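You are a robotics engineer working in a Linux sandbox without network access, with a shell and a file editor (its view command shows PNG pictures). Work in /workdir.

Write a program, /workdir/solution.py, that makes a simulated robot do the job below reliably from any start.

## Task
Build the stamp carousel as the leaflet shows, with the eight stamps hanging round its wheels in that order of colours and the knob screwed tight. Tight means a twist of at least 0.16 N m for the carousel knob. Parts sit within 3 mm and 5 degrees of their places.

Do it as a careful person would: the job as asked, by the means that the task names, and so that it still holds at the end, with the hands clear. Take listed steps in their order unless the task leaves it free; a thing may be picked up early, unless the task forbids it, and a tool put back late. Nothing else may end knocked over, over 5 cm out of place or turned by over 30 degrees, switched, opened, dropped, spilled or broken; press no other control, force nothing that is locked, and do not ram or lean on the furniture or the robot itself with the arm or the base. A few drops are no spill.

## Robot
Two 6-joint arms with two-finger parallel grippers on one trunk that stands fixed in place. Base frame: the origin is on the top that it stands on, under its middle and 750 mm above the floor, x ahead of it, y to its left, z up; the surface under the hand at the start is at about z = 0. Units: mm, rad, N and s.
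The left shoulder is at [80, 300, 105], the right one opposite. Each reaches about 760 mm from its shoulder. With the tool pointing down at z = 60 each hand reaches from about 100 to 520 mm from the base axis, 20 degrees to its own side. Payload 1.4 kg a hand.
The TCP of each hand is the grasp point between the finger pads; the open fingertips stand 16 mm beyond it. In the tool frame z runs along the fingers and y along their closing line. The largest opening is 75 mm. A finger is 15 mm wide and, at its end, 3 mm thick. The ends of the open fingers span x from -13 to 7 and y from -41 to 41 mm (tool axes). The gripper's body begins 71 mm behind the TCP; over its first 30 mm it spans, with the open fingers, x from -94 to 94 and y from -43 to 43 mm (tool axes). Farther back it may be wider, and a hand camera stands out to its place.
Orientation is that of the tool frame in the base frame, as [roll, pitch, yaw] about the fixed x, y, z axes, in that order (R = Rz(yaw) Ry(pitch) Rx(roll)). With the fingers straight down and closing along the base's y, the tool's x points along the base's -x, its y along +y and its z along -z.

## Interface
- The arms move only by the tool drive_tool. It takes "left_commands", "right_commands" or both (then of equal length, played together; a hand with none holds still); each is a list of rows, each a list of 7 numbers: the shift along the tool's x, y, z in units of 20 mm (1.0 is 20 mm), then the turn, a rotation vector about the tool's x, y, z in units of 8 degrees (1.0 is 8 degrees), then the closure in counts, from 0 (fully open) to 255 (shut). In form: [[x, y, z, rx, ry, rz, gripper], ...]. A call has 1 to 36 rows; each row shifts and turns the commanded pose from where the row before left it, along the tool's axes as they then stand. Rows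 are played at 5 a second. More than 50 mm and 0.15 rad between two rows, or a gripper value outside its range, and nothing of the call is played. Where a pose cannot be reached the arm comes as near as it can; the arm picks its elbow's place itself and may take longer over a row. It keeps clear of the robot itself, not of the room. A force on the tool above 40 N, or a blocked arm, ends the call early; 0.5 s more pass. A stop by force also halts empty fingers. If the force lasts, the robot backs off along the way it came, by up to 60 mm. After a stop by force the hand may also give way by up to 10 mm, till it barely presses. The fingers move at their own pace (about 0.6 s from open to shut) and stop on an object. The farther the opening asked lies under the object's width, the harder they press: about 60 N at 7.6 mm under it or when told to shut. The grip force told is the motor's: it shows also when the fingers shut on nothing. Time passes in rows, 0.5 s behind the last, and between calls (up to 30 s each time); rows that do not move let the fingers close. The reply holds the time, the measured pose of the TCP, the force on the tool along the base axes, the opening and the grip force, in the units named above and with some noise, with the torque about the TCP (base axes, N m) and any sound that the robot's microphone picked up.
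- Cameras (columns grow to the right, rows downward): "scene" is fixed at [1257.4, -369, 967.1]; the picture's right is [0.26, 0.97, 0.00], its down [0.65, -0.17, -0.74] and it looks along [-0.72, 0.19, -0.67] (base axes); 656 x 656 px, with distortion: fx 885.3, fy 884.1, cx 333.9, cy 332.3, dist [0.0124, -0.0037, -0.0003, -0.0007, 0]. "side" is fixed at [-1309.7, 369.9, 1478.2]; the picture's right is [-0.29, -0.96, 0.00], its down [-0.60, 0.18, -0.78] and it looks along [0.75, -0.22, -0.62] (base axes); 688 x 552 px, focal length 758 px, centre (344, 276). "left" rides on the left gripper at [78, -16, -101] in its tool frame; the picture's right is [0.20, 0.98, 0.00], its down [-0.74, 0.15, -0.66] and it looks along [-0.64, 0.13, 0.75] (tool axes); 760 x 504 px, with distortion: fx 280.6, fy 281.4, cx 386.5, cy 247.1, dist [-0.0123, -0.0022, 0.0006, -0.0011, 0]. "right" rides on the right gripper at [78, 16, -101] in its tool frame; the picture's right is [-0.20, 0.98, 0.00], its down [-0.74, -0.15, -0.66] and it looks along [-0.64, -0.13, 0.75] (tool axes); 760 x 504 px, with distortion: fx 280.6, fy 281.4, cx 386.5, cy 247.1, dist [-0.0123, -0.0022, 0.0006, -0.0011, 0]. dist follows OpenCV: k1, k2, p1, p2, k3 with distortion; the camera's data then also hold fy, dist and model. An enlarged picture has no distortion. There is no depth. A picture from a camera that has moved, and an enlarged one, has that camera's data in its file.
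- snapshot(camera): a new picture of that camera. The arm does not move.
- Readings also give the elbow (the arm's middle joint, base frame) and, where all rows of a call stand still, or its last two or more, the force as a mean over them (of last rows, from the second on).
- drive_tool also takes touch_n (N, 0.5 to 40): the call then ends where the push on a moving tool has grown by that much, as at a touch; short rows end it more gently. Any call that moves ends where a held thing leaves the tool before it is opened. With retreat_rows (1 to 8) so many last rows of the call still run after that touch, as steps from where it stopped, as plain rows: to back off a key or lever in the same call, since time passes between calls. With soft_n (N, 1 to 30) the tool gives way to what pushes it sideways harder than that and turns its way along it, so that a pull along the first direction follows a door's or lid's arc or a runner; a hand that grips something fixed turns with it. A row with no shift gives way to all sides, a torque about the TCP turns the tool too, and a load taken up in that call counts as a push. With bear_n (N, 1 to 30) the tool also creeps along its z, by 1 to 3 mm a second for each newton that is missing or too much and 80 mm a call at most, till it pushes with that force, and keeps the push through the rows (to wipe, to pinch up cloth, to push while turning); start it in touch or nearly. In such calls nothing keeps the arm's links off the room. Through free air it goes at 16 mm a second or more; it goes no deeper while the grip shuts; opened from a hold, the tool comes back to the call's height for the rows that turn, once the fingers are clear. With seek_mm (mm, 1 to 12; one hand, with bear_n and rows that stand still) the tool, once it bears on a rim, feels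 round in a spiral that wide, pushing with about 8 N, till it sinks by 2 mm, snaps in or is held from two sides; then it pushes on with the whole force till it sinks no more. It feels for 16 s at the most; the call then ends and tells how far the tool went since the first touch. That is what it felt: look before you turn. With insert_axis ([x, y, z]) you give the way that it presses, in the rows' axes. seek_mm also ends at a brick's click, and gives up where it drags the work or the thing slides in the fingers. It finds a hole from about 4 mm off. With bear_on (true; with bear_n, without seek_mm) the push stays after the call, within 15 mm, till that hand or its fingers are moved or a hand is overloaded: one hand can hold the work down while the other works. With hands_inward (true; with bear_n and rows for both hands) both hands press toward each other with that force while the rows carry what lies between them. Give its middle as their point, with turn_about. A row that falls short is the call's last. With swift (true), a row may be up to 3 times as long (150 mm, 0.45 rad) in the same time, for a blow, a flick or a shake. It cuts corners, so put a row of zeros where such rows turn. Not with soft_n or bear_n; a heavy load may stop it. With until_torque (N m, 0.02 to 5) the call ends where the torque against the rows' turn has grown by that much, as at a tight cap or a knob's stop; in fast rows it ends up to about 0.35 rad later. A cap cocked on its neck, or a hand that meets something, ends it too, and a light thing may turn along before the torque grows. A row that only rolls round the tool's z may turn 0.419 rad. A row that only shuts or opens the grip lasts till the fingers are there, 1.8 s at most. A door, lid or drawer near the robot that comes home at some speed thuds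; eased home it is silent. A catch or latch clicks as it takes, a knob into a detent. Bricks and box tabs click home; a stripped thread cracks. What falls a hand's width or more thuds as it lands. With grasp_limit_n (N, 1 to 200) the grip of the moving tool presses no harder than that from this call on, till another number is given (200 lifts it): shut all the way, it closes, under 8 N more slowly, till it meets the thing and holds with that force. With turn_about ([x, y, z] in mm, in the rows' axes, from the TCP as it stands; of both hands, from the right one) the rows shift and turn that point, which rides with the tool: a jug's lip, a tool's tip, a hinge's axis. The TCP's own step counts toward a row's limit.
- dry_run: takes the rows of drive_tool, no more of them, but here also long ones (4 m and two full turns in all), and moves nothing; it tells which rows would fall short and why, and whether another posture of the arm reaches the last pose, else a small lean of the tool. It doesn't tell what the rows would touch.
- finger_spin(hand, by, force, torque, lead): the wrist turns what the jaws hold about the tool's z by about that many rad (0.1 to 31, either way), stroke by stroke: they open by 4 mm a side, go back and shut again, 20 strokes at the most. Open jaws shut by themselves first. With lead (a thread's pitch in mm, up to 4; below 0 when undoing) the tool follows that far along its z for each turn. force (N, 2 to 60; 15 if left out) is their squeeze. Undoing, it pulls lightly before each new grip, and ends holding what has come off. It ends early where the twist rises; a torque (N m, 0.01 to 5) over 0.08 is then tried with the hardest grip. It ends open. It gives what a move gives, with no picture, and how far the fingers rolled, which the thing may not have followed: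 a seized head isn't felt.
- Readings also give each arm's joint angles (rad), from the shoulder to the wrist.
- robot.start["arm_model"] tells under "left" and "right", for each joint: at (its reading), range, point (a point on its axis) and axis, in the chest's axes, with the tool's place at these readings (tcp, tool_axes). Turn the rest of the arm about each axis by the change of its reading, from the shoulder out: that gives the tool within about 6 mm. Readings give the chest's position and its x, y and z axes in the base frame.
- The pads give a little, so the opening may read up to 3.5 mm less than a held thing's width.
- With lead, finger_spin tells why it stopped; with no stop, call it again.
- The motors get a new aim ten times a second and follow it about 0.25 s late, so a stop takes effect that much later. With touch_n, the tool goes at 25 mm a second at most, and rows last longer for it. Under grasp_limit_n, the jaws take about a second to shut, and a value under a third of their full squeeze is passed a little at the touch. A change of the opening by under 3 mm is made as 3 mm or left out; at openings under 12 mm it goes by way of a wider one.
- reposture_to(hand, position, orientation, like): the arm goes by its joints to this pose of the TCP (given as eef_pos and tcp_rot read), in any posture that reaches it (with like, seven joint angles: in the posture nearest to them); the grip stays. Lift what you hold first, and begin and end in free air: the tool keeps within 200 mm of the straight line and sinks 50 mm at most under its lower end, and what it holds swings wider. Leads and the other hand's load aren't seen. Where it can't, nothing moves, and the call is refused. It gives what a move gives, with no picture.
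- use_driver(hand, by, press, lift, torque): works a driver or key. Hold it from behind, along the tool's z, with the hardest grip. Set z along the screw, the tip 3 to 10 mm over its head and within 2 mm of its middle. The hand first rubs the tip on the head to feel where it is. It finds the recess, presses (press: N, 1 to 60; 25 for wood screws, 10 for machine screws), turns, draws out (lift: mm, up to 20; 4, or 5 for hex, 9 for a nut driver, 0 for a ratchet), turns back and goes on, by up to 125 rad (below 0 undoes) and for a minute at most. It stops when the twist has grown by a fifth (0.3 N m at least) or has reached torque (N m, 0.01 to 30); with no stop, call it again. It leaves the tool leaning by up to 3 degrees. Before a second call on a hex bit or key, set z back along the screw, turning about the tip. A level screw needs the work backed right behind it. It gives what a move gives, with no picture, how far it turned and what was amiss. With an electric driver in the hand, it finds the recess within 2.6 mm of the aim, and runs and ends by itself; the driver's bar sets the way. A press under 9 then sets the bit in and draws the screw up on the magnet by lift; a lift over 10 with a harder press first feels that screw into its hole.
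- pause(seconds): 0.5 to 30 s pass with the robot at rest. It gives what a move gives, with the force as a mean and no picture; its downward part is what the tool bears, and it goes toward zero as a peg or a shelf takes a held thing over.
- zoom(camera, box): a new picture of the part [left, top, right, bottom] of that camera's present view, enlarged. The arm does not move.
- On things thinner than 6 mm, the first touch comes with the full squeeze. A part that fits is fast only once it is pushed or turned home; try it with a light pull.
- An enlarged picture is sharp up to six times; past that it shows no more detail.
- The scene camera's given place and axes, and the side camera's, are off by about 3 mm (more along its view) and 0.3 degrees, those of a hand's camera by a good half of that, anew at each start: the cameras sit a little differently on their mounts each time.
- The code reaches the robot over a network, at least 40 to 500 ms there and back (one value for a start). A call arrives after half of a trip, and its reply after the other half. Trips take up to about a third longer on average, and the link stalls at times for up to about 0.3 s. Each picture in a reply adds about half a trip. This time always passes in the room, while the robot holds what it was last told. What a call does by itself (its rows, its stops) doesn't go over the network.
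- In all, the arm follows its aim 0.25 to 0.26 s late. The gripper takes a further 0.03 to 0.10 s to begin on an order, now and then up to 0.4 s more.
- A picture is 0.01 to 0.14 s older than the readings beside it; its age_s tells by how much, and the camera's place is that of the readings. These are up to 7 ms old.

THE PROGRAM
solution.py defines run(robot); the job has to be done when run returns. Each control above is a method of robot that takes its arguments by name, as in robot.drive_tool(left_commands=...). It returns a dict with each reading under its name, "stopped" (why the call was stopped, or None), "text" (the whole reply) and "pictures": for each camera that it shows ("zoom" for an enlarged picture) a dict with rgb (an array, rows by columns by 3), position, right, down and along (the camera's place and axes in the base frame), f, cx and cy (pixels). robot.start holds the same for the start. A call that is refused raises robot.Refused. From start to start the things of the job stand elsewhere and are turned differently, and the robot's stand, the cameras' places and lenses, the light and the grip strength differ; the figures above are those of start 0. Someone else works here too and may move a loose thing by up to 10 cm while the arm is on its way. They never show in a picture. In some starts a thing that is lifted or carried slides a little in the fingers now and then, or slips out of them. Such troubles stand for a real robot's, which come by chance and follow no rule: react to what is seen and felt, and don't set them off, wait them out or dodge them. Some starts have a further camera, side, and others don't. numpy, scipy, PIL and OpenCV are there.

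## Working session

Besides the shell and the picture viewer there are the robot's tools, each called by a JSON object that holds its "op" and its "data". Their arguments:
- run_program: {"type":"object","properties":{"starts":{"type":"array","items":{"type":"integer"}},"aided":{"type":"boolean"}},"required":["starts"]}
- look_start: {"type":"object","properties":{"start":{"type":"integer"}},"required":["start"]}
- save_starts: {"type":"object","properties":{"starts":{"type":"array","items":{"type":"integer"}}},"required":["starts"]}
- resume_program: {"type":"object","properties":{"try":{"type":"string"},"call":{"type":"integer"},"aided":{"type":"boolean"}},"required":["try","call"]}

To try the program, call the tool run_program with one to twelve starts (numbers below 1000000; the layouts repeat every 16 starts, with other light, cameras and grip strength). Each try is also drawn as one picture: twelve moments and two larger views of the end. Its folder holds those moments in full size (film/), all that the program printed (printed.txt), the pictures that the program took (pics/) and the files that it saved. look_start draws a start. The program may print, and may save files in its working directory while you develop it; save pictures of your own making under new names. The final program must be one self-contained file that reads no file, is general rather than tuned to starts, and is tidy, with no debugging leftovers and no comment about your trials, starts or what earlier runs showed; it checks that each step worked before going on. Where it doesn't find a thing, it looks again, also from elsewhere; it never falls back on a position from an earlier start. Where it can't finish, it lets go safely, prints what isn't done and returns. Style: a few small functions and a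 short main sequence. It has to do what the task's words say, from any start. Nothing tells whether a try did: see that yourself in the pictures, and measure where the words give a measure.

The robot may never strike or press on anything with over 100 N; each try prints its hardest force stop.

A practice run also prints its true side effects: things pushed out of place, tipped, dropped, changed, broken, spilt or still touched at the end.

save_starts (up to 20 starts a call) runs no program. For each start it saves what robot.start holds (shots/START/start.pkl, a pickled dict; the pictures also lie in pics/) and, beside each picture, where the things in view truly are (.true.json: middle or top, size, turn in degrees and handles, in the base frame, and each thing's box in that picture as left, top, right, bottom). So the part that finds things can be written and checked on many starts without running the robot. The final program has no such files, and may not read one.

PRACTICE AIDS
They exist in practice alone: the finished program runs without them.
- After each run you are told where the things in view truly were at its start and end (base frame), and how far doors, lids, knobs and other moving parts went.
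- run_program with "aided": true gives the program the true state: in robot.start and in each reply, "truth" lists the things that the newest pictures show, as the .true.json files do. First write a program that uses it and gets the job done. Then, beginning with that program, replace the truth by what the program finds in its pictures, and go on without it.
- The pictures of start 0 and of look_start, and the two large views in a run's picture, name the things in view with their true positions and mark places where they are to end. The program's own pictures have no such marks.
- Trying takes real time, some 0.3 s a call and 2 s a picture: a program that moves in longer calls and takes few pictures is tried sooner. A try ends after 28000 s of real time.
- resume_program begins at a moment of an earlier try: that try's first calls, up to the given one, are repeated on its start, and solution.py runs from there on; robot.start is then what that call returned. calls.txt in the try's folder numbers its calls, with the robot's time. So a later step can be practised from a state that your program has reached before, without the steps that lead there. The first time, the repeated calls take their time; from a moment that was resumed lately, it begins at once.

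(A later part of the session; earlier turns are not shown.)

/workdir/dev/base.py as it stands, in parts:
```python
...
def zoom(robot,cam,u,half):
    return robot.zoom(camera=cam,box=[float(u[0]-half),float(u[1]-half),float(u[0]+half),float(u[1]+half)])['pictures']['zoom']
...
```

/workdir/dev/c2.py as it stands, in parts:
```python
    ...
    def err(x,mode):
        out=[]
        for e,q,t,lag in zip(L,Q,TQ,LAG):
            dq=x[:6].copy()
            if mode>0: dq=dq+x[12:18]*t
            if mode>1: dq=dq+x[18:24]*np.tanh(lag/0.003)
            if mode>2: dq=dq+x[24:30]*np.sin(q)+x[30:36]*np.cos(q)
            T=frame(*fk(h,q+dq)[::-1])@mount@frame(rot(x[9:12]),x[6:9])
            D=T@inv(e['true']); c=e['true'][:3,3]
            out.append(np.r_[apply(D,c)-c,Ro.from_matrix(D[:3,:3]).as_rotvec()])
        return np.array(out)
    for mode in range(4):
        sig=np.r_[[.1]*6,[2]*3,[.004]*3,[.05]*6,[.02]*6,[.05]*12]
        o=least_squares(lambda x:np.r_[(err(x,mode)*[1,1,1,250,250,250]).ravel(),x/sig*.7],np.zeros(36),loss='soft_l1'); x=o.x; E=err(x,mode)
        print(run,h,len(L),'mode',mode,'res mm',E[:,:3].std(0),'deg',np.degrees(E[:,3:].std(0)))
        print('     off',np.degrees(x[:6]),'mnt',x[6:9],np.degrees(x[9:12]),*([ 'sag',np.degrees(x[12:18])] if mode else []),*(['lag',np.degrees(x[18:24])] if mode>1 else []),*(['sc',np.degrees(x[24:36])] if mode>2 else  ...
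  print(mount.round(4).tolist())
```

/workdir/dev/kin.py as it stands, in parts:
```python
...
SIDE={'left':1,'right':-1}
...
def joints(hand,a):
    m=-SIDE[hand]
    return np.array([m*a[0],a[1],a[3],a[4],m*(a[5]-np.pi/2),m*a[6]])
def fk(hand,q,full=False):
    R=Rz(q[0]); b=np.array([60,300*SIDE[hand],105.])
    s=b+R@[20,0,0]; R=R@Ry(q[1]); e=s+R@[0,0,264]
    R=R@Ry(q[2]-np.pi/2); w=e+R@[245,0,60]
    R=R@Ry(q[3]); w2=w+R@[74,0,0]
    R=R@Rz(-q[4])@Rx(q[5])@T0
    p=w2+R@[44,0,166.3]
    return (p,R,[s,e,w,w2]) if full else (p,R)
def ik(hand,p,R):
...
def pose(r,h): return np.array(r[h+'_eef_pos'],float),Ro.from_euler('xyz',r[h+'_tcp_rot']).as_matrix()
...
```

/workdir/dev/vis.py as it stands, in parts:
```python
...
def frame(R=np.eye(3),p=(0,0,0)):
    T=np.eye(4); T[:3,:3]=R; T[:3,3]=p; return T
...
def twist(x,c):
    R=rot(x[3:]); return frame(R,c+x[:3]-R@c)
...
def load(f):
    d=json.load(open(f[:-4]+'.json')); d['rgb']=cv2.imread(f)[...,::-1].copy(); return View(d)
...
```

```bash
cd /workdir/dev; python3 - <<'EOF'
s=open('c2.py').read()
s=s.replace("if mode>2: dq=dq+x[24:30]*np.sin(q)+x[30:36]*np.cos(q)","")
s=s.replace("T=frame(*fk(h,q+dq)[::-1])@mount","T=twist(x[24:30]*[1,1,1,mode>2,mode>2,0],np.array([60,300*SIDE[h],60.]))@frame(*fk(h,q+dq)[::-1])@mount")
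s=s.replace("[.05]*12]","[30]*3,[.02]*9]").replace("*(['sc',np.degrees(x[24:36])] if mode>2 else [])","'base',x[24:27],np.degrees(x[27:29])")
open('c2.py','w').write(s)
EOF
python3 c2.py | grep -v '^\[\['
```

```text
006_start12 left 34 mode 0 res mm [0.54 0.38 0.75] deg [0.16 0.16 0.16]
     off [ 0.16 -0.16 -0.04 -6.27 -1.59 -0.75] mnt [-1.81  0.21 -2.33] [0.12 0.06 0.12] base [-28.44  -4.18   2.31] [0. 0.]
006_start12 left 34 mode 1 res mm [0.54 0.38 0.73] deg [0.13 0.15 0.15]
     off [ 0.13 -0.33 -0.11 -6.36 -1.64 -0.79] mnt [-1.8  -0.3  -1.71] [0.06 0.03 0.08] sag [ 0.    0.03  0.03  0.41  1.1  -1.23] base [-28.3   -4.15   3.29] [0. 0.]
006_start12 left 34 mode 2 res mm [0.54 0.33 0.74] deg [0.12 0.15 0.12]
     off [ 0.06 -0.15 -0.22 -6.35 -1.64 -0.84] mnt [-1.8  -0.05 -1.74] [0.01 0.01 0.07] sag [ 0.    0.02  0.04  0.41  0.91 -2.06] lag [-0.13  0.01 -0.01 -0.   -0.07 -0.01] base [-28.79  -3.87   3.14] [0. 0.]
006_start12 left 34 mode 3 res mm [0.51 0.33 0.63] deg [0.11 0.16 0.1 ]
     off [ 0.09  0.05  0.33 -6.34 -1.17 -0.95] mnt [-1.67 -0.09 -1.5 ] [0.   0.01 0.07] sag [-0.   -0.   -0.04  0.43  1.16 -1.82] lag [-0.13  0.01 -0.   -0.01 -0.07 -0.01] base [-27.57  -2.11   3.3 ] [ 0.41 -0.37]
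006_start12 right 35 mode 0 res mm [0.67 1.33 1.07] deg [0.23 0.23 0.21]
     off [ 0.25 -0.59  0.91  1.81 -0.48  0.46] mnt [-0.53  2.29 -2.84] [ 0.16 -0.13 -0.09] base [ 9.98 -0.12 -1.88] [0. 0.]
006_start12 right 35 mode 1 res mm [0.68 1.37 1.03] deg [0.22 0.18 0.21]
     off [ 0.19 -0.51  1.11  1.49 -0.47  0.41] mnt [-0.52  1.6  -2.39] [ 0.14 -0.1  -0.06] sag [-0.   -0.02 -0.02  0.67 -0.43  3.71] base [ 9.95  0.1  -0.59] [0. 0.]
006_start12 right 35 mode 2 res mm [0.58 1.31 1.01] deg [0.22 0.18 0.17]
     off [ 0.16 -0.44  0.9   1.34 -0.47  0.34] mnt [-0.42  1.78 -2.8 ] [ 0.12 -0.08 -0.05] sag [-0.   -0.02  0.04  0.72 -0.81  2.03] lag [-0.17 -0.05 -0.04  0.02 -0.06 -0.11] base [ 9.68  0.2  -0.35] [0. 0.]
006_start12 right 35 mode 3 res mm [0.64 1.26 0.99] deg [0.17 0.18 0.16]
     off [ 0.2   0.17  1.48  1.38 -0.81  0.45] mnt [-0.57  1.75 -2.84] [ 0.12 -0.07 -0.04] sag [ 0.   -0.   -0.04  0.77 -0.46  2.59] lag [-0.18 -0.05 -0.05  0.02 -0.07 -0.1 ] base [11.92 -1.14 -0.71] [-0.15 -0.97]
006_start28 left 34 mode 0 res mm [0.36 0.44 0.56] deg [0.12 0.11 0.16]
     off [ 0.05 -0.24  0.04 -6.39 -1.57 -0.56] mnt [-0.31  1.27 -1.96] [0.   0.12 0.11] base [-26.25  -1.87   2.73] [0. 0.]
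006_start28 left 34 mode 1 res mm [0.34 0.46 0.53] deg [0.1  0.1  0.15]
     off [-0.03 -0.51 -0.17 -6.52 -1.64 -0.64] mnt [-0.24  0.78 -1.3 ] [-0.04  0.08  0.08] sag [ 0.    0.04  0.07  0.41  0.92 -0.76] base [-25.99  -1.73   3.87] [0. 0.]
006_start28 left 34 mode 2 res mm [0.39 0.34 0.54] deg [0.09 0.09 0.1 ]
     off [-0.02 -0.22 -0.17 -6.46 -1.64 -0.65] mnt [-0.23  0.67 -1.33] [-0.06  0.07  0.07] sag [ 0.    0.02  0.03  0.4   0.77 -1.06] lag [-0.13  0.   -0.02 -0.02 -0.06 -0.01] base [-26.66  -1.47   3.65] [0. 0.]
006_start28 left 34 mode 3 res mm [0.35 0.36 0.45] deg [0.08 0.1  0.08]
     off [-0.    0.01  0.3  -6.48 -1.29 -0.74] mnt [-0.11  0.54 -1.08] [-0.08  0.07  0.07] sag [-0.    0.01 -0.03  0.43  1.02 -0.65] lag [-0.14 -0.01 -0.01 -0.03 -0.06 -0.01] base [-25.43  -0.23   4.  ] [ 0.27 -0.43]
006_start28 right 35 mode 0 res mm [0.62 1.41 1.08] deg [0.21 0.24 0.21]
     off [ 0.14 -0.71  0.55  2.21 -0.45  0.75] mnt [-1.64  1.48 -0.11] [ 0.2  -0.09 -0.02] base [ 9.51 -0.35 -3.32] [0. 0.]
006_start28 right 35 mode 1 res mm [0.66 1.43 1.02] deg [0.21 0.19 0.2 ]
     off [ 0.08 -0.71  0.9   1.79 -0.4   0.7 ] mnt [-1.66  0.64  0.55] [ 0.2  -0.04  0.02] sag [ 0.   -0.01 -0.03  0.81  0.09  4.01] base [ 9.56 -0.05 -1.55] [0. 0.]
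006_start28 right 35 mode 2 res mm [0.57 1.19 1.  ] deg [0.21 0.19 0.15]
     off [ 0.11 -0.5   0.39  1.61 -0.4   0.69] mnt [-1.57  1.44 -0.25] [ 0.17 -0.03  0.03] sag [ 0.   -0.01  0.08  0.73 -0.26  1.26] lag [-0.2  -0.04 -0.02  0.02 -0.06 -0.13] base [ 8.7  -0.38 -1.8 ] [0. 0.]
006_start28 right 35 mode 3 res mm [0.64 1.14 0.99] deg [0.16 0.18 0.12]
     off [ 0.07  0.05  0.99  1.61 -1.04  0.79] mnt [-1.71  1.62 -0.47] [ 0.16 -0.02  0.04] sag [-0.    0.01 -0.    0.74  0.12  1.74] lag [-0.2  -0.06 -0.03  0.02 -0.06 -0.11] base [10.95 -2.85 -2.15] [-0.45 -0.96]
```

```bash
cd /workdir
cd dev; cat > f1.py <<'EOF'
from kin import *
import pickle
np.set_printoptions(precision=2,suppress=True,linewidth=200,formatter={'float':lambda x:f'{x:6.2f}'})
for run in ('006_start12','006_start28'):
  log=pickle.load(open(f'../runs/{run}/log.pkl','rb'))
  for h in SIDE:
    L=[e for e in log if e['h']==h]
    C=np.degrees([ik(h,*e['cmd']) for e in L]); Q=np.degrees([ik(h,*pose(e['r'],h)) for e in L]); Q2=np.degrees([joints(h,e['r'][h+'_joint angles']) for e in L])
    d=np.diff(C,axis=0); lag=(C-Q)[1:]
    print(run,h,'noise',(Q-Q2).std(0))
    for sg in (1,-1):
        print('  ',sg,np.array([lag[d[:,j]*sg>2.5,j].mean() for j in range(6)]),np.array([lag[d[:,j]*sg>2.5,j].std() for j in range(6)]))
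    if h=='right' and run[-1]=='2':
        for a,b,q in list(zip(d,lag,Q[1:]))[8:]: print(a,b,q[1:3])
EOF
python3 f1.py
```

```text
006_start12 left noise [  0.04   0.05   0.05   0.05   0.05   0.07]
   1 [  0.25   0.22   0.64   0.49   0.39   0.56] [  0.17   0.19   0.16   0.14   0.17   0.20]
   -1 [ -0.26  -0.50  -0.51  -0.41  -0.42  -0.36] [  0.15   0.19   0.20   0.17   0.12   0.19]
006_start12 right noise [  0.05   0.05   0.06   0.05   0.05   0.05]
   1 [  0.39   0.55   0.66   0.23   0.55   0.44] [  0.14   0.19   0.23   0.19   0.20   0.23]
   -1 [ -0.21  -0.49  -0.64  -0.58  -0.40  -0.49] [  0.20   0.23   0.25   0.15   0.15   0.23]
[ -2.10  41.43 -36.17   3.86   1.34  75.22] [ -0.10   0.79  -0.80   0.36   0.37   0.59] [ 18.63  75.35]
[ 14.26 -15.80  15.06  -9.19  11.33 -28.32] [  0.54  -0.66   0.71  -0.70   0.64  -0.38] [  4.28  88.91]
[ -0.69 -10.97  13.24  10.03  -6.68  12.71] [ -0.01  -0.55   0.48   0.23  -0.28   0.51] [ -6.79 102.38]
[ -5.27  22.73 -17.87   0.36  11.78 -26.13] [  0.00   0.71  -0.90   0.17   0.74  -0.29] [ 14.67  85.88]
[ -7.81 -25.11  19.94 -11.88  -9.68 -40.64] [ -0.20  -0.80   0.60  -0.37  -0.45  -0.60] [ -8.93 104.32]
[-12.25  15.18 -20.04  13.35 -14.11  42.15] [  0.09   0.28  -0.10  -0.17  -0.32   0.95] [  5.17  84.98]
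[ -0.70 -20.88  11.73  -0.03  15.54  -6.75] [ -0.23  -0.53   0.52  -0.39   0.26  -0.37] [-14.90  96.10]
[ 21.77  -8.80  27.50 -31.46   4.95   5.30] [  0.22  -0.23   0.43  -0.62   0.29   0.10] [-24.00 123.69]
[  5.73  40.02 -41.61  33.32   2.91 -43.54] [  0.30   0.49  -0.37   0.22   0.65  -0.48] [ 15.31  82.87]
[-10.73  -3.77 -14.06  -5.76 -20.31  26.37] [ -0.17  -0.58  -0.61  -0.51  -0.27   0.41] [ 12.60  69.05]
[ -8.53 -15.78  37.34  -6.02   9.97   9.56] [ -0.40  -0.89   1.34  -0.87   0.17   0.18] [ -2.88 104.45]
[ 23.05 -17.23   0.48   0.57   5.76  28.40] [  0.66  -0.44   0.56  -0.23   0.73   0.62] [-20.54 105.71]
[-19.20  24.88 -21.97  -0.06   7.46  -6.22] [ -0.44   0.53  -0.78   0.04   0.54  -0.55] [  3.36  85.08]
[  9.21 -12.25  19.27  -3.21  -9.29  -1.04] [  0.50  -0.01   0.39  -0.62  -0.25  -0.18] [ -8.36 103.18]
[  3.25   1.06  -0.93   0.12   0.80   3.16] [  0.32   0.91  -0.54  -0.24   0.36   0.23] [ -8.21 103.19]
[ -3.25  -1.06   0.93  -0.12  -0.80  -3.16] [ -0.35  -0.08   0.30  -0.31  -0.34  -0.55] [ -8.28 103.27]
[ -3.36  -0.87   0.75  -0.09  -0.84  -3.26] [ -0.58  -0.55   0.71  -0.37  -0.49  -0.77] [ -8.68 103.61]
[  3.36   0.87  -0.75   0.09   0.84   3.26] [  0.20   0.33  -0.12  -0.25   0.27   0.17] [ -8.69 103.69]
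[ -0.00   0.81  -5.32   4.51  -0.00  -0.00] [  0.12   0.33  -0.45   0.40   0.34   0.10] [ -7.88  98.70]
[  0.00  -0.81   5.32  -4.51   0.00   0.00] [  0.29  -0.34   0.73  -0.49   0.26   0.08] [ -8.02 102.84]
[ -0.00  -0.48   4.97  -4.50   0.00  -0.00] [  0.35  -0.55   0.60  -0.36   0.34   0.12] [ -8.28 107.94]
[  0.00   0.48  -4.97   4.50   0.00   0.00] [  0.21  -0.09  -0.79   0.42   0.25   0.08] [ -8.27 104.36]
[ -1.20   4.12  -3.63  -0.57  -0.30  -1.16] [  0.00   0.52  -0.59  -0.03   0.06  -0.20] [ -4.77 100.53]
[  1.20  -4.12   3.63   0.57   0.30   1.16] [  0.32  -0.64   0.88   0.15   0.28   0.25] [ -7.72 102.69]
[  1.40  -4.07   3.29   0.89   0.35   1.36] [  0.43  -0.42   0.56   0.34   0.58   0.37] [-12.02 106.30]
[ -1.40   4.07  -3.29  -0.89  -0.35  -1.36] [ -0.22   0.69  -0.65  -0.38   0.23  -0.33] [ -9.05 104.22]
006_start28 left noise [  0.04   0.05   0.06   0.06   0.04   0.06]
   1 [  0.29   0.26   0.71   0.50   0.30   0.40] [  0.11   0.22   0.24   0.15   0.13   0.25]
   -1 [ -0.34  -0.59  -0.43  -0.63  -0.54  -0.42] [  0.16   0.11   0.24   0.22   0.13   0.18]
006_start28 right noise [  0.05   0.05   0.06   0.05   0.05   0.05]
   1 [  0.39   0.47   0.58   0.34   0.54   0.41] [  0.17   0.19   0.21   0.12   0.16   0.21]
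   -1 [ -0.19  -0.53  -0.62  -0.48  -0.35  -0.51] [  0.15   0.23   0.27   0.15   0.10   0.19]
```

```bash
cd /workdir; ls; wc -l dev/*.py; cat dev/kin.py dev/base.py
```

```text
dev
pics
runs
shots
solution.py
start0
   41 dev/base.py
   23 dev/c1.py
   36 dev/c2.py
   15 dev/c3.py
   14 dev/f1.py
   19 dev/k0.py
   60 dev/kin.py
   28 dev/m1.py
   11 dev/mont.py
   98 dev/v0.py
  145 dev/vis.py
  490 total
import numpy as np
from scipy.spatial.transform import Rotation as Ro
SIDE={'left':1,'right':-1}
T0=np.array([[0,0,1.],[0,1,0],[-1,0,0]])
LO=np.array([-2.58,-1.536,0.035,-1.536,-1.536,-2.059]); HI=np.array([2.58,2.059,3.054,1.536,1.536,2.059])
def rot(v): return Ro.from_rotvec(v).as_matrix()
def Rz(a): return rot([0,0,a])
def Ry(a): return rot([0,a,0])
def Rx(a): return rot([a,0,0])
def joints(hand,a):
    m=-SIDE[hand]
    return np.array([m*a[0],a[1],a[3],a[4],m*(a[5]-np.pi/2),m*a[6]])
def fk(hand,q,full=False):
    R=Rz(q[0]); b=np.array([60,300*SIDE[hand],105.])
    s=b+R@[20,0,0]; R=R@Ry(q[1]); e=s+R@[0,0,264]
    R=R@Ry(q[2]-np.pi/2); w=e+R@[245,0,60]
    R=R@Ry(q[3]); w2=w+R@[74,0,0]
    R=R@Rz(-q[4])@Rx(q[5])@T0
    p=w2+R@[44,0,166.3]
    return (p,R,[s,e,w,w2]) if full else (p,R)
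def ik(hand,p,R):
    w2=np.asarray(p)-R@[44,0,166.3]-[60,300*SIDE[hand],105.]
    q0=np.arctan2(w2[1],w2[0])
    M=Rz(-q0)@R@T0.T
    pitch=np.arctan2(-M[2,0],M[0,0]); q4=-np.arcsin(M[1,0]); q5=np.arctan2(-M[1,2],M[1,1])
    if pitch<-2: pitch+=2*np.pi
    r=np.hypot(w2[0],w2[1])-20-74*np.cos(pitch); z=w2[2]+74*np.sin(pitch)
    L=np.hypot(245,60); D=np.hypot(r,z)
    c=(D*D-264**2-L*L)/(2*264*L)
    if abs(c)>1: return None
    g=np.arccos(c)
    q1=np.arctan2(r,z)-np.arctan2(L*np.sin(g),264+L*np.cos(g))
    q2=g+np.arctan2(60,245)
    return np.array([q0,q1,q2,pitch-q1-q2+np.pi/2,q4,q5])
def margin(q): return -9 if q is None else min((q-LO).min(),(HI-q).min())
def pose(r,h): return np.array(r[h+'_eef_pos'],float),Ro.from_euler('xyz',r[h+'_tcp_rot']).as_matrix()
def tool(heading,tilt,lean=0,roll=0):
    return Rz(heading)@Ry(np.pi/2-tilt)@Rz(lean)@Rx(roll)@T0
if __name__=='__main__':
    import pickle
    np.set_printoptions(precision=3,suppress=True)
    for s in (0,10):
        d=pickle.load(open(f'../shots/{s}/start.pkl','rb'))
        for h in SIDE:
            q=joints(h,d[h+'_joint angles']); p,R=fk(h,q); p2,R2=pose(d,h)
            print(p-p2,Ro.from_matrix(R@R2.T).as_rotvec(),ik(h,p2,R2)-q)
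    # max height by radial distance & tilt
    for tilt in (-45,-30,-15,0,5,10,15,20,30,45,60,90):
        row=[]
        for r in range(100,750,50):
            zs=[z for z in range(0,500,5) if margin(ik('right',[60+r,-300,z],tool(0,np.radians(tilt))))>0]
            row.append(f'{zs[0]:3d}-{zs[-1]:3d}' if zs else '   -   ')
        print(f'{tilt:4d}',' '.join(row))
    print('r   ',' '.join(f'{r:7d}' for r in range(100,750,50)))
    for r in (250,300,350,375,400,425):
        best=[]
        for roll in range(-115,116,23):
            zs=[z for z in range(0,500,1) if margin(ik('right',[60+r,-300,z],tool(0,0,0,np.radians(roll))))>0]
            best.append(zs[-1] if zs else 0)
        print(r,best)
import sys; sys.path.insert(0,'/workdir/dev')
from kin import *
import numpy as np, cv2, pickle, time
np.set_printoptions(precision=2,suppress=True,linewidth=160)
def proj(c,p):
    d=np.array(p)-c['position']
    return np.array([c['f']*(d@c['right'])/(d@c['along'])+c['cx'],c['f']*(d@c['down'])/(d@c['along'])+c['cy']])
class Arm:
    def __init__(s,robot,h):
        s.robot,s.h=robot,h; s.r=robot.start; s.cmd=pose(s.r,h); s.grip=0; s.log=[]
    def q(s): return joints(s.h,s.r[s.h+'_joint angles'])
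    def play(s,poses,**kw):
        rows=[];p,R=s.cmd
        for p2,R2 in poses:
            rows.append([*(R.T@(p2-p)/20),*(Ro.from_matrix(R.T@R2).as_rotvec()/np.radians(8)),s.grip]); p,R=p2,R2
        for i in range(0,len(rows),36):
            s.r=s.robot.drive_tool(**{s.h+'_commands':[[float(x) for x in r] for r in rows[i:i+36]]},**kw)
            if s.r['stopped']: print('STOP',s.r['stopped'])
        s.cmd=(p,R)
        return s.r
    def movej(s,p,R,step=25):
        q0=ik(s.h,*s.cmd); q1=ik(s.h,p,R)
        assert margin(q1)>0,(q1,p)
        n=int(max(np.linalg.norm(s.cmd[0]-p)/step,np.abs(q1-q0).sum()/0.12))+1
        return s.play([fk(s.h,q0+(q1-q0)*t) for t in np.arange(1,n+1)/n])
    def line(s,p,R=None,step=10,**kw):
        p0,R0=s.cmd; R=R0 if R is None else R; p=np.array(p,float)
        v=Ro.from_matrix(R@R0.T).as_rotvec()
        n=int(max(np.linalg.norm(p-p0)/step,np.linalg.norm(v)/0.1))+1
        return s.play([(p0+(p-p0)*t,rot(v*t)@R0) for t in np.arange(1,n+1)/n],**kw)
    def show(s,tag=''):
        p,R=pose(s.r,s.h); qc=ik(s.h,*s.cmd)
        print(tag,s.r['time'],'p',p,'err',p-s.cmd[0],'rot',np.degrees(Ro.from_matrix(R@s.cmd[1].T).as_rotvec()),'dq',np.degrees(ik(s.h,p,R)-qc),'F',s.r[s.h+'_ft_force'],s.r[s.h+'_finger_gap'],s.r['stopped'])
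def zoom(robot,cam,u,half):
    return robot.zoom(camera=cam,box=[float(u[0]-half),float(u[1]-half),float(u[0]+half),float(u[1]+half)])['pictures']['zoom']
def closeup(robot,cam,c,p,size):
    u=proj(c,p); d=(np.array(p)-c['position'])@c['along']
    half=max(size/2*c['f']/d,20)
    if cam in SIDE:
        return robot.zoom(camera=cam,box=[float(u[0]-half*1.5),float(u[1]-half),float(u[0]+half*1.5),float(u[1]+half)])['pictures']['zoom']
    return zoom(robot,cam,u,half)
```

```bash
cd /workdir; cat dev/vis.py; cat solution.py
```

```text
import numpy as np, cv2, json
from scipy.spatial.transform import Rotation as Ro
from scipy.ndimage import gaussian_filter1d
np.set_printoptions(precision=2,suppress=True,linewidth=160)
def rot(v): return Ro.from_rotvec(v).as_matrix()
def unit(v): return v/np.linalg.norm(v,axis=-1,keepdims=True)
def frame(R=np.eye(3),p=(0,0,0)):
    T=np.eye(4); T[:3,:3]=R; T[:3,3]=p; return T
def apply(T,P): return np.asarray(P)@T[:3,:3].T+T[:3,3]
inv=np.linalg.inv
def twist(x,c):
    R=rot(x[3:]); return frame(R,c+x[:3]-R@c)
class Shape:
    def __init__(s,profile,marks=(),slots=0):
        s.profile=np.array(profile,float); s.marks=marks; s.slots=slots
        s.height=s.profile[-1,1]; s.radius=s.profile[:,0].max()
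    def radius_at(s,h):
        pr=s.profile; return np.interp(h,pr[:,1]+1e-4*np.arange(len(pr)),pr[:,0],left=0,right=0)
    def hides(s,P,eye):
        X=P[:,None]+unit(eye-P)[:,None]*np.geomspace(0.5,2.2*s.radius+20,36)[:,None]
        r=np.hypot(X[...,0],X[...,1])+0.06
        return ((r<s.radius_at(X[...,2]-0.05))&(r<s.radius_at(X[...,2]+0.05))).any(1)
    def contour(s,eye,step):
        pr=np.vstack([[0,0],s.profile,[0,s.height]]); az=np.arctan2(eye[1],eye[0]); rho=np.hypot(*eye[:2])
        d=np.diff(pr,axis=0); P=[];T=[]
        def ring(r,h):
            a=np.linspace(0,2*np.pi,int(np.clip(2*np.pi*r/step,10,120)),endpoint=False)
            return a,np.c_[r*np.cos(a+az),r*np.sin(a+az),h+0*a],np.c_[-np.sin(a+az),np.cos(a+az),0*a]
        for i,(r,h) in enumerate(pr[1:-1]):
            a,p,t=ring(r,h)
            front=[dh*(rho*np.cos(a)-r)-dr*(eye[2]-h)>0 for dr,dh in d[i:i+2]]
            k=front[0]!=front[1]
            if s.slots and r==s.radius: k&=(abs(np.sin((a+az)*s.slots/2))*2/s.slots*r>11)&(h==0)
            P.append(p[k]);T.append(t[k])
        for r,h in s.marks:
            a,p,t=ring(r,h); P.append(p);T.append(t)
        for (r,h),(dr,dh) in zip(pr,d):
            c=(r+dr/dh*(eye[2]-h))/rho if dh>0 else 2
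            if abs(c)<1:
                n=int(np.clip(np.hypot(dr,dh)/step,1,60)); t=(np.arange(n)+.5)[:,None]/n
                for a in (az+np.arccos(c),az-np.arccos(c)):
                    e=np.array([np.cos(a),np.sin(a),0]); v=e*dr+[0,0,dh]
                    P.append(e*r+[0,0,h]+t*v); T.append(np.tile(unit(v),(n,1)))
        if s.slots:
            p,t=s.disc_edge(step); P.append(p);T.append(t)
        P,T=np.vstack(P),np.vstack(T); k=~s.hides(P,eye)
        return P[k],T[k]
    def disc_edge(s,step):
        R=s.radius; a=np.linspace(np.pi,0.93,8); b=np.linspace(np.arcsin(10.25/R),np.pi/s.slots,14)
        half=np.r_[R-18+6.5*np.exp(1j*a),R-8+5.2j,R*np.exp(1j*b)]
        L=np.r_[0,np.cumsum(abs(np.diff(half))*np.where(np.arange(len(half)-1)<9,1.8,1))]
        n=max(int(L[-1]/max(step,1.5)),4); u=(np.arange(n)+.5)*L[-1]/n
        z=np.interp(u,L,half); t=np.interp(u+.01,L,half)-z
        turn=np.exp(2j*np.pi*np.arange(s.slots)/s.slots)[:,None]
        z,t=[(np.r_[w,w.conj()]*turn).ravel() for w in (z,t/abs(t))]
        return np.c_[z.real,z.imag,4+0*z.real],np.c_[t.real,t.imag,0*z.real]
def wheel(R,n): return Shape([(R,0),(R,4),(12,4),(12,22)],[(12,4),(4.3,22)],n)
STAMP=Shape([(13,0),(13,2.2),(15,2.2),(15,15.2),(4.5,19.3),(4.5,44.7),(12,51.7),(12,64),(6.9,69)],[(4.5,44.7)])
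TUBE=Shape([(9,0),(9,55)],[(4.3,0),(4.3,55)])
KNOB=Shape([(7.8,0),(7.8,8.2),(14,8.2),(14,20.3),(8.5,24)])
FOOT=Shape([(60,0),(60,10),(4,16),(4,171),(3,172),(3,180.5),(2,182)],[(4,16)])
LARGE,SMALL=wheel(70,5),wheel(56,3)
class View:
    def __init__(s,d,T=None):
        s.rgb=d['rgb']; s.f,s.c=d['f'],np.array([d['cx'],d['cy']]); s.size=np.array(s.rgb.shape[1::-1])
        s.img=np.sqrt(s.rgb.astype(np.float32)+6)*16
        s.T=frame(Ro.from_matrix(np.array([d['right'],d['down'],d['along']]).T).as_matrix(),d['position']) if T is None else T
        s.fields={}; s.mask=np.ones(s.rgb.shape[:2],np.uint8)
    def px(s,P):
        Q=(np.asarray(P,float)-s.T[:3,3])@s.T[:3,:3]
        return s.f*Q[...,:2]/np.maximum(Q[...,2:],1)+s.c
    def ray(s,u):
        u=np.asarray(u,float); return unit(np.concatenate([(u-s.c)/s.f,np.ones(u.shape[:-1]+(1,))],-1)@s.T[:3,:3].T)
    def at(s,u,z):
        d=s.ray(u); return s.T[:3,3]+d*((z-s.T[2,3])/d[...,2:])
    def sees(s,U):
        k=((U>3)&(U<s.size-4)).all(-1); V=np.where(k[...,None],U,0).astype(int)
        return k&(s.mask[V[...,1],V[...,0]]>0)
    def field(s,blur):
        if blur not in s.fields:
            g=cv2.GaussianBlur(s.img,(0,0),1.0); gx,gy=cv2.Sobel(g,-1,1,0)/8,cv2.Sobel(g,-1,0,1)/8
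            xx,yy,xy=[(a*b).sum(2) for a,b in ((gx,gx),(gy,gy),(gx,gy))]
            Z=np.dstack([xx-yy,2*xy])/(xx+yy+25)[...,None]*s.mask[...,None]
            Z=cv2.GaussianBlur(Z,(0,0),blur)*max(1,blur/1.5); Z[[0,-1]]=0; Z[:,[0,-1]]=0
            s.fields[blur]=Z[...,0]+1j*Z[...,1]
        return s.fields[blur]
    def outline(s,things,step_px=4):
        P=[];T=[]
        for shape,pose in things:
            eye=apply(inv(pose),s.T[:3,3]); p,t=shape.contour(eye,step_px*np.linalg.norm(eye)/s.f)
            P.append(apply(pose,p)); T.append(t@pose[:3,:3].T)
        own=np.repeat(np.arange(len(P)),[len(p) for p in P]); P,T=np.vstack(P),np.vstack(T)
        k=(P-s.T[:3,3])@s.T[:3,2]>20
        P,T,own=P[k],T[k],own[k]
        U=s.px(P); t=unit(s.px(P+0.01*T)-U+1e-12)
        return P,U,np.c_[t[:,1],-t[:,0]]
    def score(s,U,N,blur):
        Z=s.field(blur); x=np.clip(np.rint(U[...,0]),0,s.size[0]-1).astype(int); y=np.clip(np.rint(U[...,1]),0,s.size[1]-1).astype(int)
        return (Z[y,x]*(N[...,0]-1j*N[...,1])**2).real.mean(-1)
    def edges(s,U,N,reach):
        o=np.arange(-reach-3,reach+3.01,0.5); Tn=np.c_[-N[:,1],N[:,0]]; rows=[]
        for t in (-1.5,0,1.5):
            G=(U[:,None]+N[:,None]*o[:,None]+Tn[:,None]*t).astype(np.float32)
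            rows.append(cv2.remap(s.img,G[...,0],G[...,1],cv2.INTER_LINEAR,borderMode=cv2.BORDER_REPLICATE))
        g=np.linalg.norm(gaussian_filter1d(sum(rows)/3,1.6,axis=1,order=1),axis=2)*2
        across=np.linalg.norm(gaussian_filter1d(rows[2]-rows[0],1.6,axis=1),axis=2)/3
        a,b,c=g[:,5:-7],g[:,6:-6],g[:,7:-5]; o=o[6:-6]
        w=np.sqrt(b)*np.exp(-0.7*(o/reach)**2)*((b>=a)&(b>=c)&(b>1.5)&(b>1.5*across[:,6:-6]))
        i,k=np.arange(len(U)),w.argmax(1); a,b,c=a[i,k],b[i,k],c[i,k]
        return o[k]+0.25*(a-c)/np.minimum(a-2*b+c,-1e-6),np.where(w[i,k]>0,b*b/(b*b+16),0)
def align(views,things,centre,sigma,reaches=(6,4,3,2,2)):
    x=np.zeros(6); prior=np.diag(1/np.asarray(sigma,float)**2)
    for reach in reaches:
        M=twist(x,centre); J=[];r=[];w=[]
        for v in views:
            P,U,N=v.outline([(s,M@T) for s,T in things]); k=v.sees(U)
            if not k.any(): continue
            P,U,N=P[k],U[k],N[k]; off,wt=v.edges(U,N,reach)
            G=np.stack([((v.px(P+0.01*e)-U)*N).sum(1)*100 for e in np.eye(3)],1)
            J.append(np.c_[G,np.cross(P-centre-x[:3],G)]); r.append(off); w.append(wt)
        if not J: return np.eye(4),0,prior
        J,r,w=np.vstack(J),np.concatenate(r),np.concatenate(w); dx=np.zeros(6)
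        for scale in (reach/2,reach/3,reach/4,reach/4):
            W=w/(1+((r-J@dx)/scale)**2)**2; H=J.T@(J*W[:,None])
            dx=np.linalg.solve(H+prior,J.T@(W*r)-prior@x)
        x=x+dx
    return twist(x,centre),np.mean((abs(r-J@dx)<1)&(w>0.2)),H
def draw(v,things,out=None,col=(255,0,255)):
    im=v.rgb[...,::-1].copy() if out is None else out
    for u in v.outline(things)[1]:
        if abs(u).max()<5000: cv2.circle(im,tuple(int(x*16) for x in u),10,col,-1,cv2.LINE_AA,4)
    return im
def load(f):
    d=json.load(open(f[:-4]+'.json')); d['rgb']=cv2.imread(f)[...,::-1].copy(); return View(d)
def truth(s):
    import glob
    th={}
    for f in glob.glob(f'/workdir/shots/{s%16}/pics/*.true.json'):
        for t in json.load(open(f))['things']: th[(t['name'],tuple(t['centre']))]=t
    out=[]
    for t in th.values():
        n=t['name']; sh={'carousel foot':FOOT,'spacer tube':TUBE,'large stamp wheel':LARGE,'small stamp wheel':SMALL,'carousel knob':KNOB}.get(n,STAMP if n.endswith('stamp') else None)
        if sh is None or t['tilt']: continue
        out.append((sh,frame(rot([0,0,np.radians(t['yaw'])]),[*t['centre'][:2],t['foot_top_z'][0]])))
    return out
import sys; sys.path.insert(0,'/workdir/dev')
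from base import *
def run(robot):
    d=np.radians; log=[]; rng=np.random.default_rng(1)
    for h in ('right','left'):
        a=Arm(robot,h); s=SIDE[h]
        a.line(a.cmd[0]+[-60,0,20],tool(0,d(10)))
        def shot():
            z=robot.zoom(camera=h,box=[0,0,760,504])['pictures']['zoom']
            log.append(dict(h=h,r={k:v for k,v in a.r.items() if k!='pictures'},cmd=a.cmd,pic=z))
        n=0
        while n<22:
            p=np.array([rng.uniform(230,400),s*rng.uniform(170,330),rng.uniform(130,240)])
            R=tool(d(rng.uniform(-60,60)-s*15),d(rng.uniform(-10,30)),d(rng.uniform(-15,15)),0)
            if margin(ik(h,p,R))<0.03: continue
            a.movej(p,R); shot(); n+=1
        p=np.array([300,s*230,160.]);R=tool(0,d(15))
        for dp in ([0,0,0],[0,15,0],[0,0,0],[0,-15,0],[0,0,0],[0,0,20],[0,0,0],[0,0,-20],[0,0,0],[20,0,0],[0,0,0],[-20,0,0],[0,0,0]):
            a.movej(p+dp,R); shot()
        a.movej(np.array([250,s*380,150.]),tool(s*0.4,0.1))
    pickle.dump(log,open('log.pkl','wb'))
```

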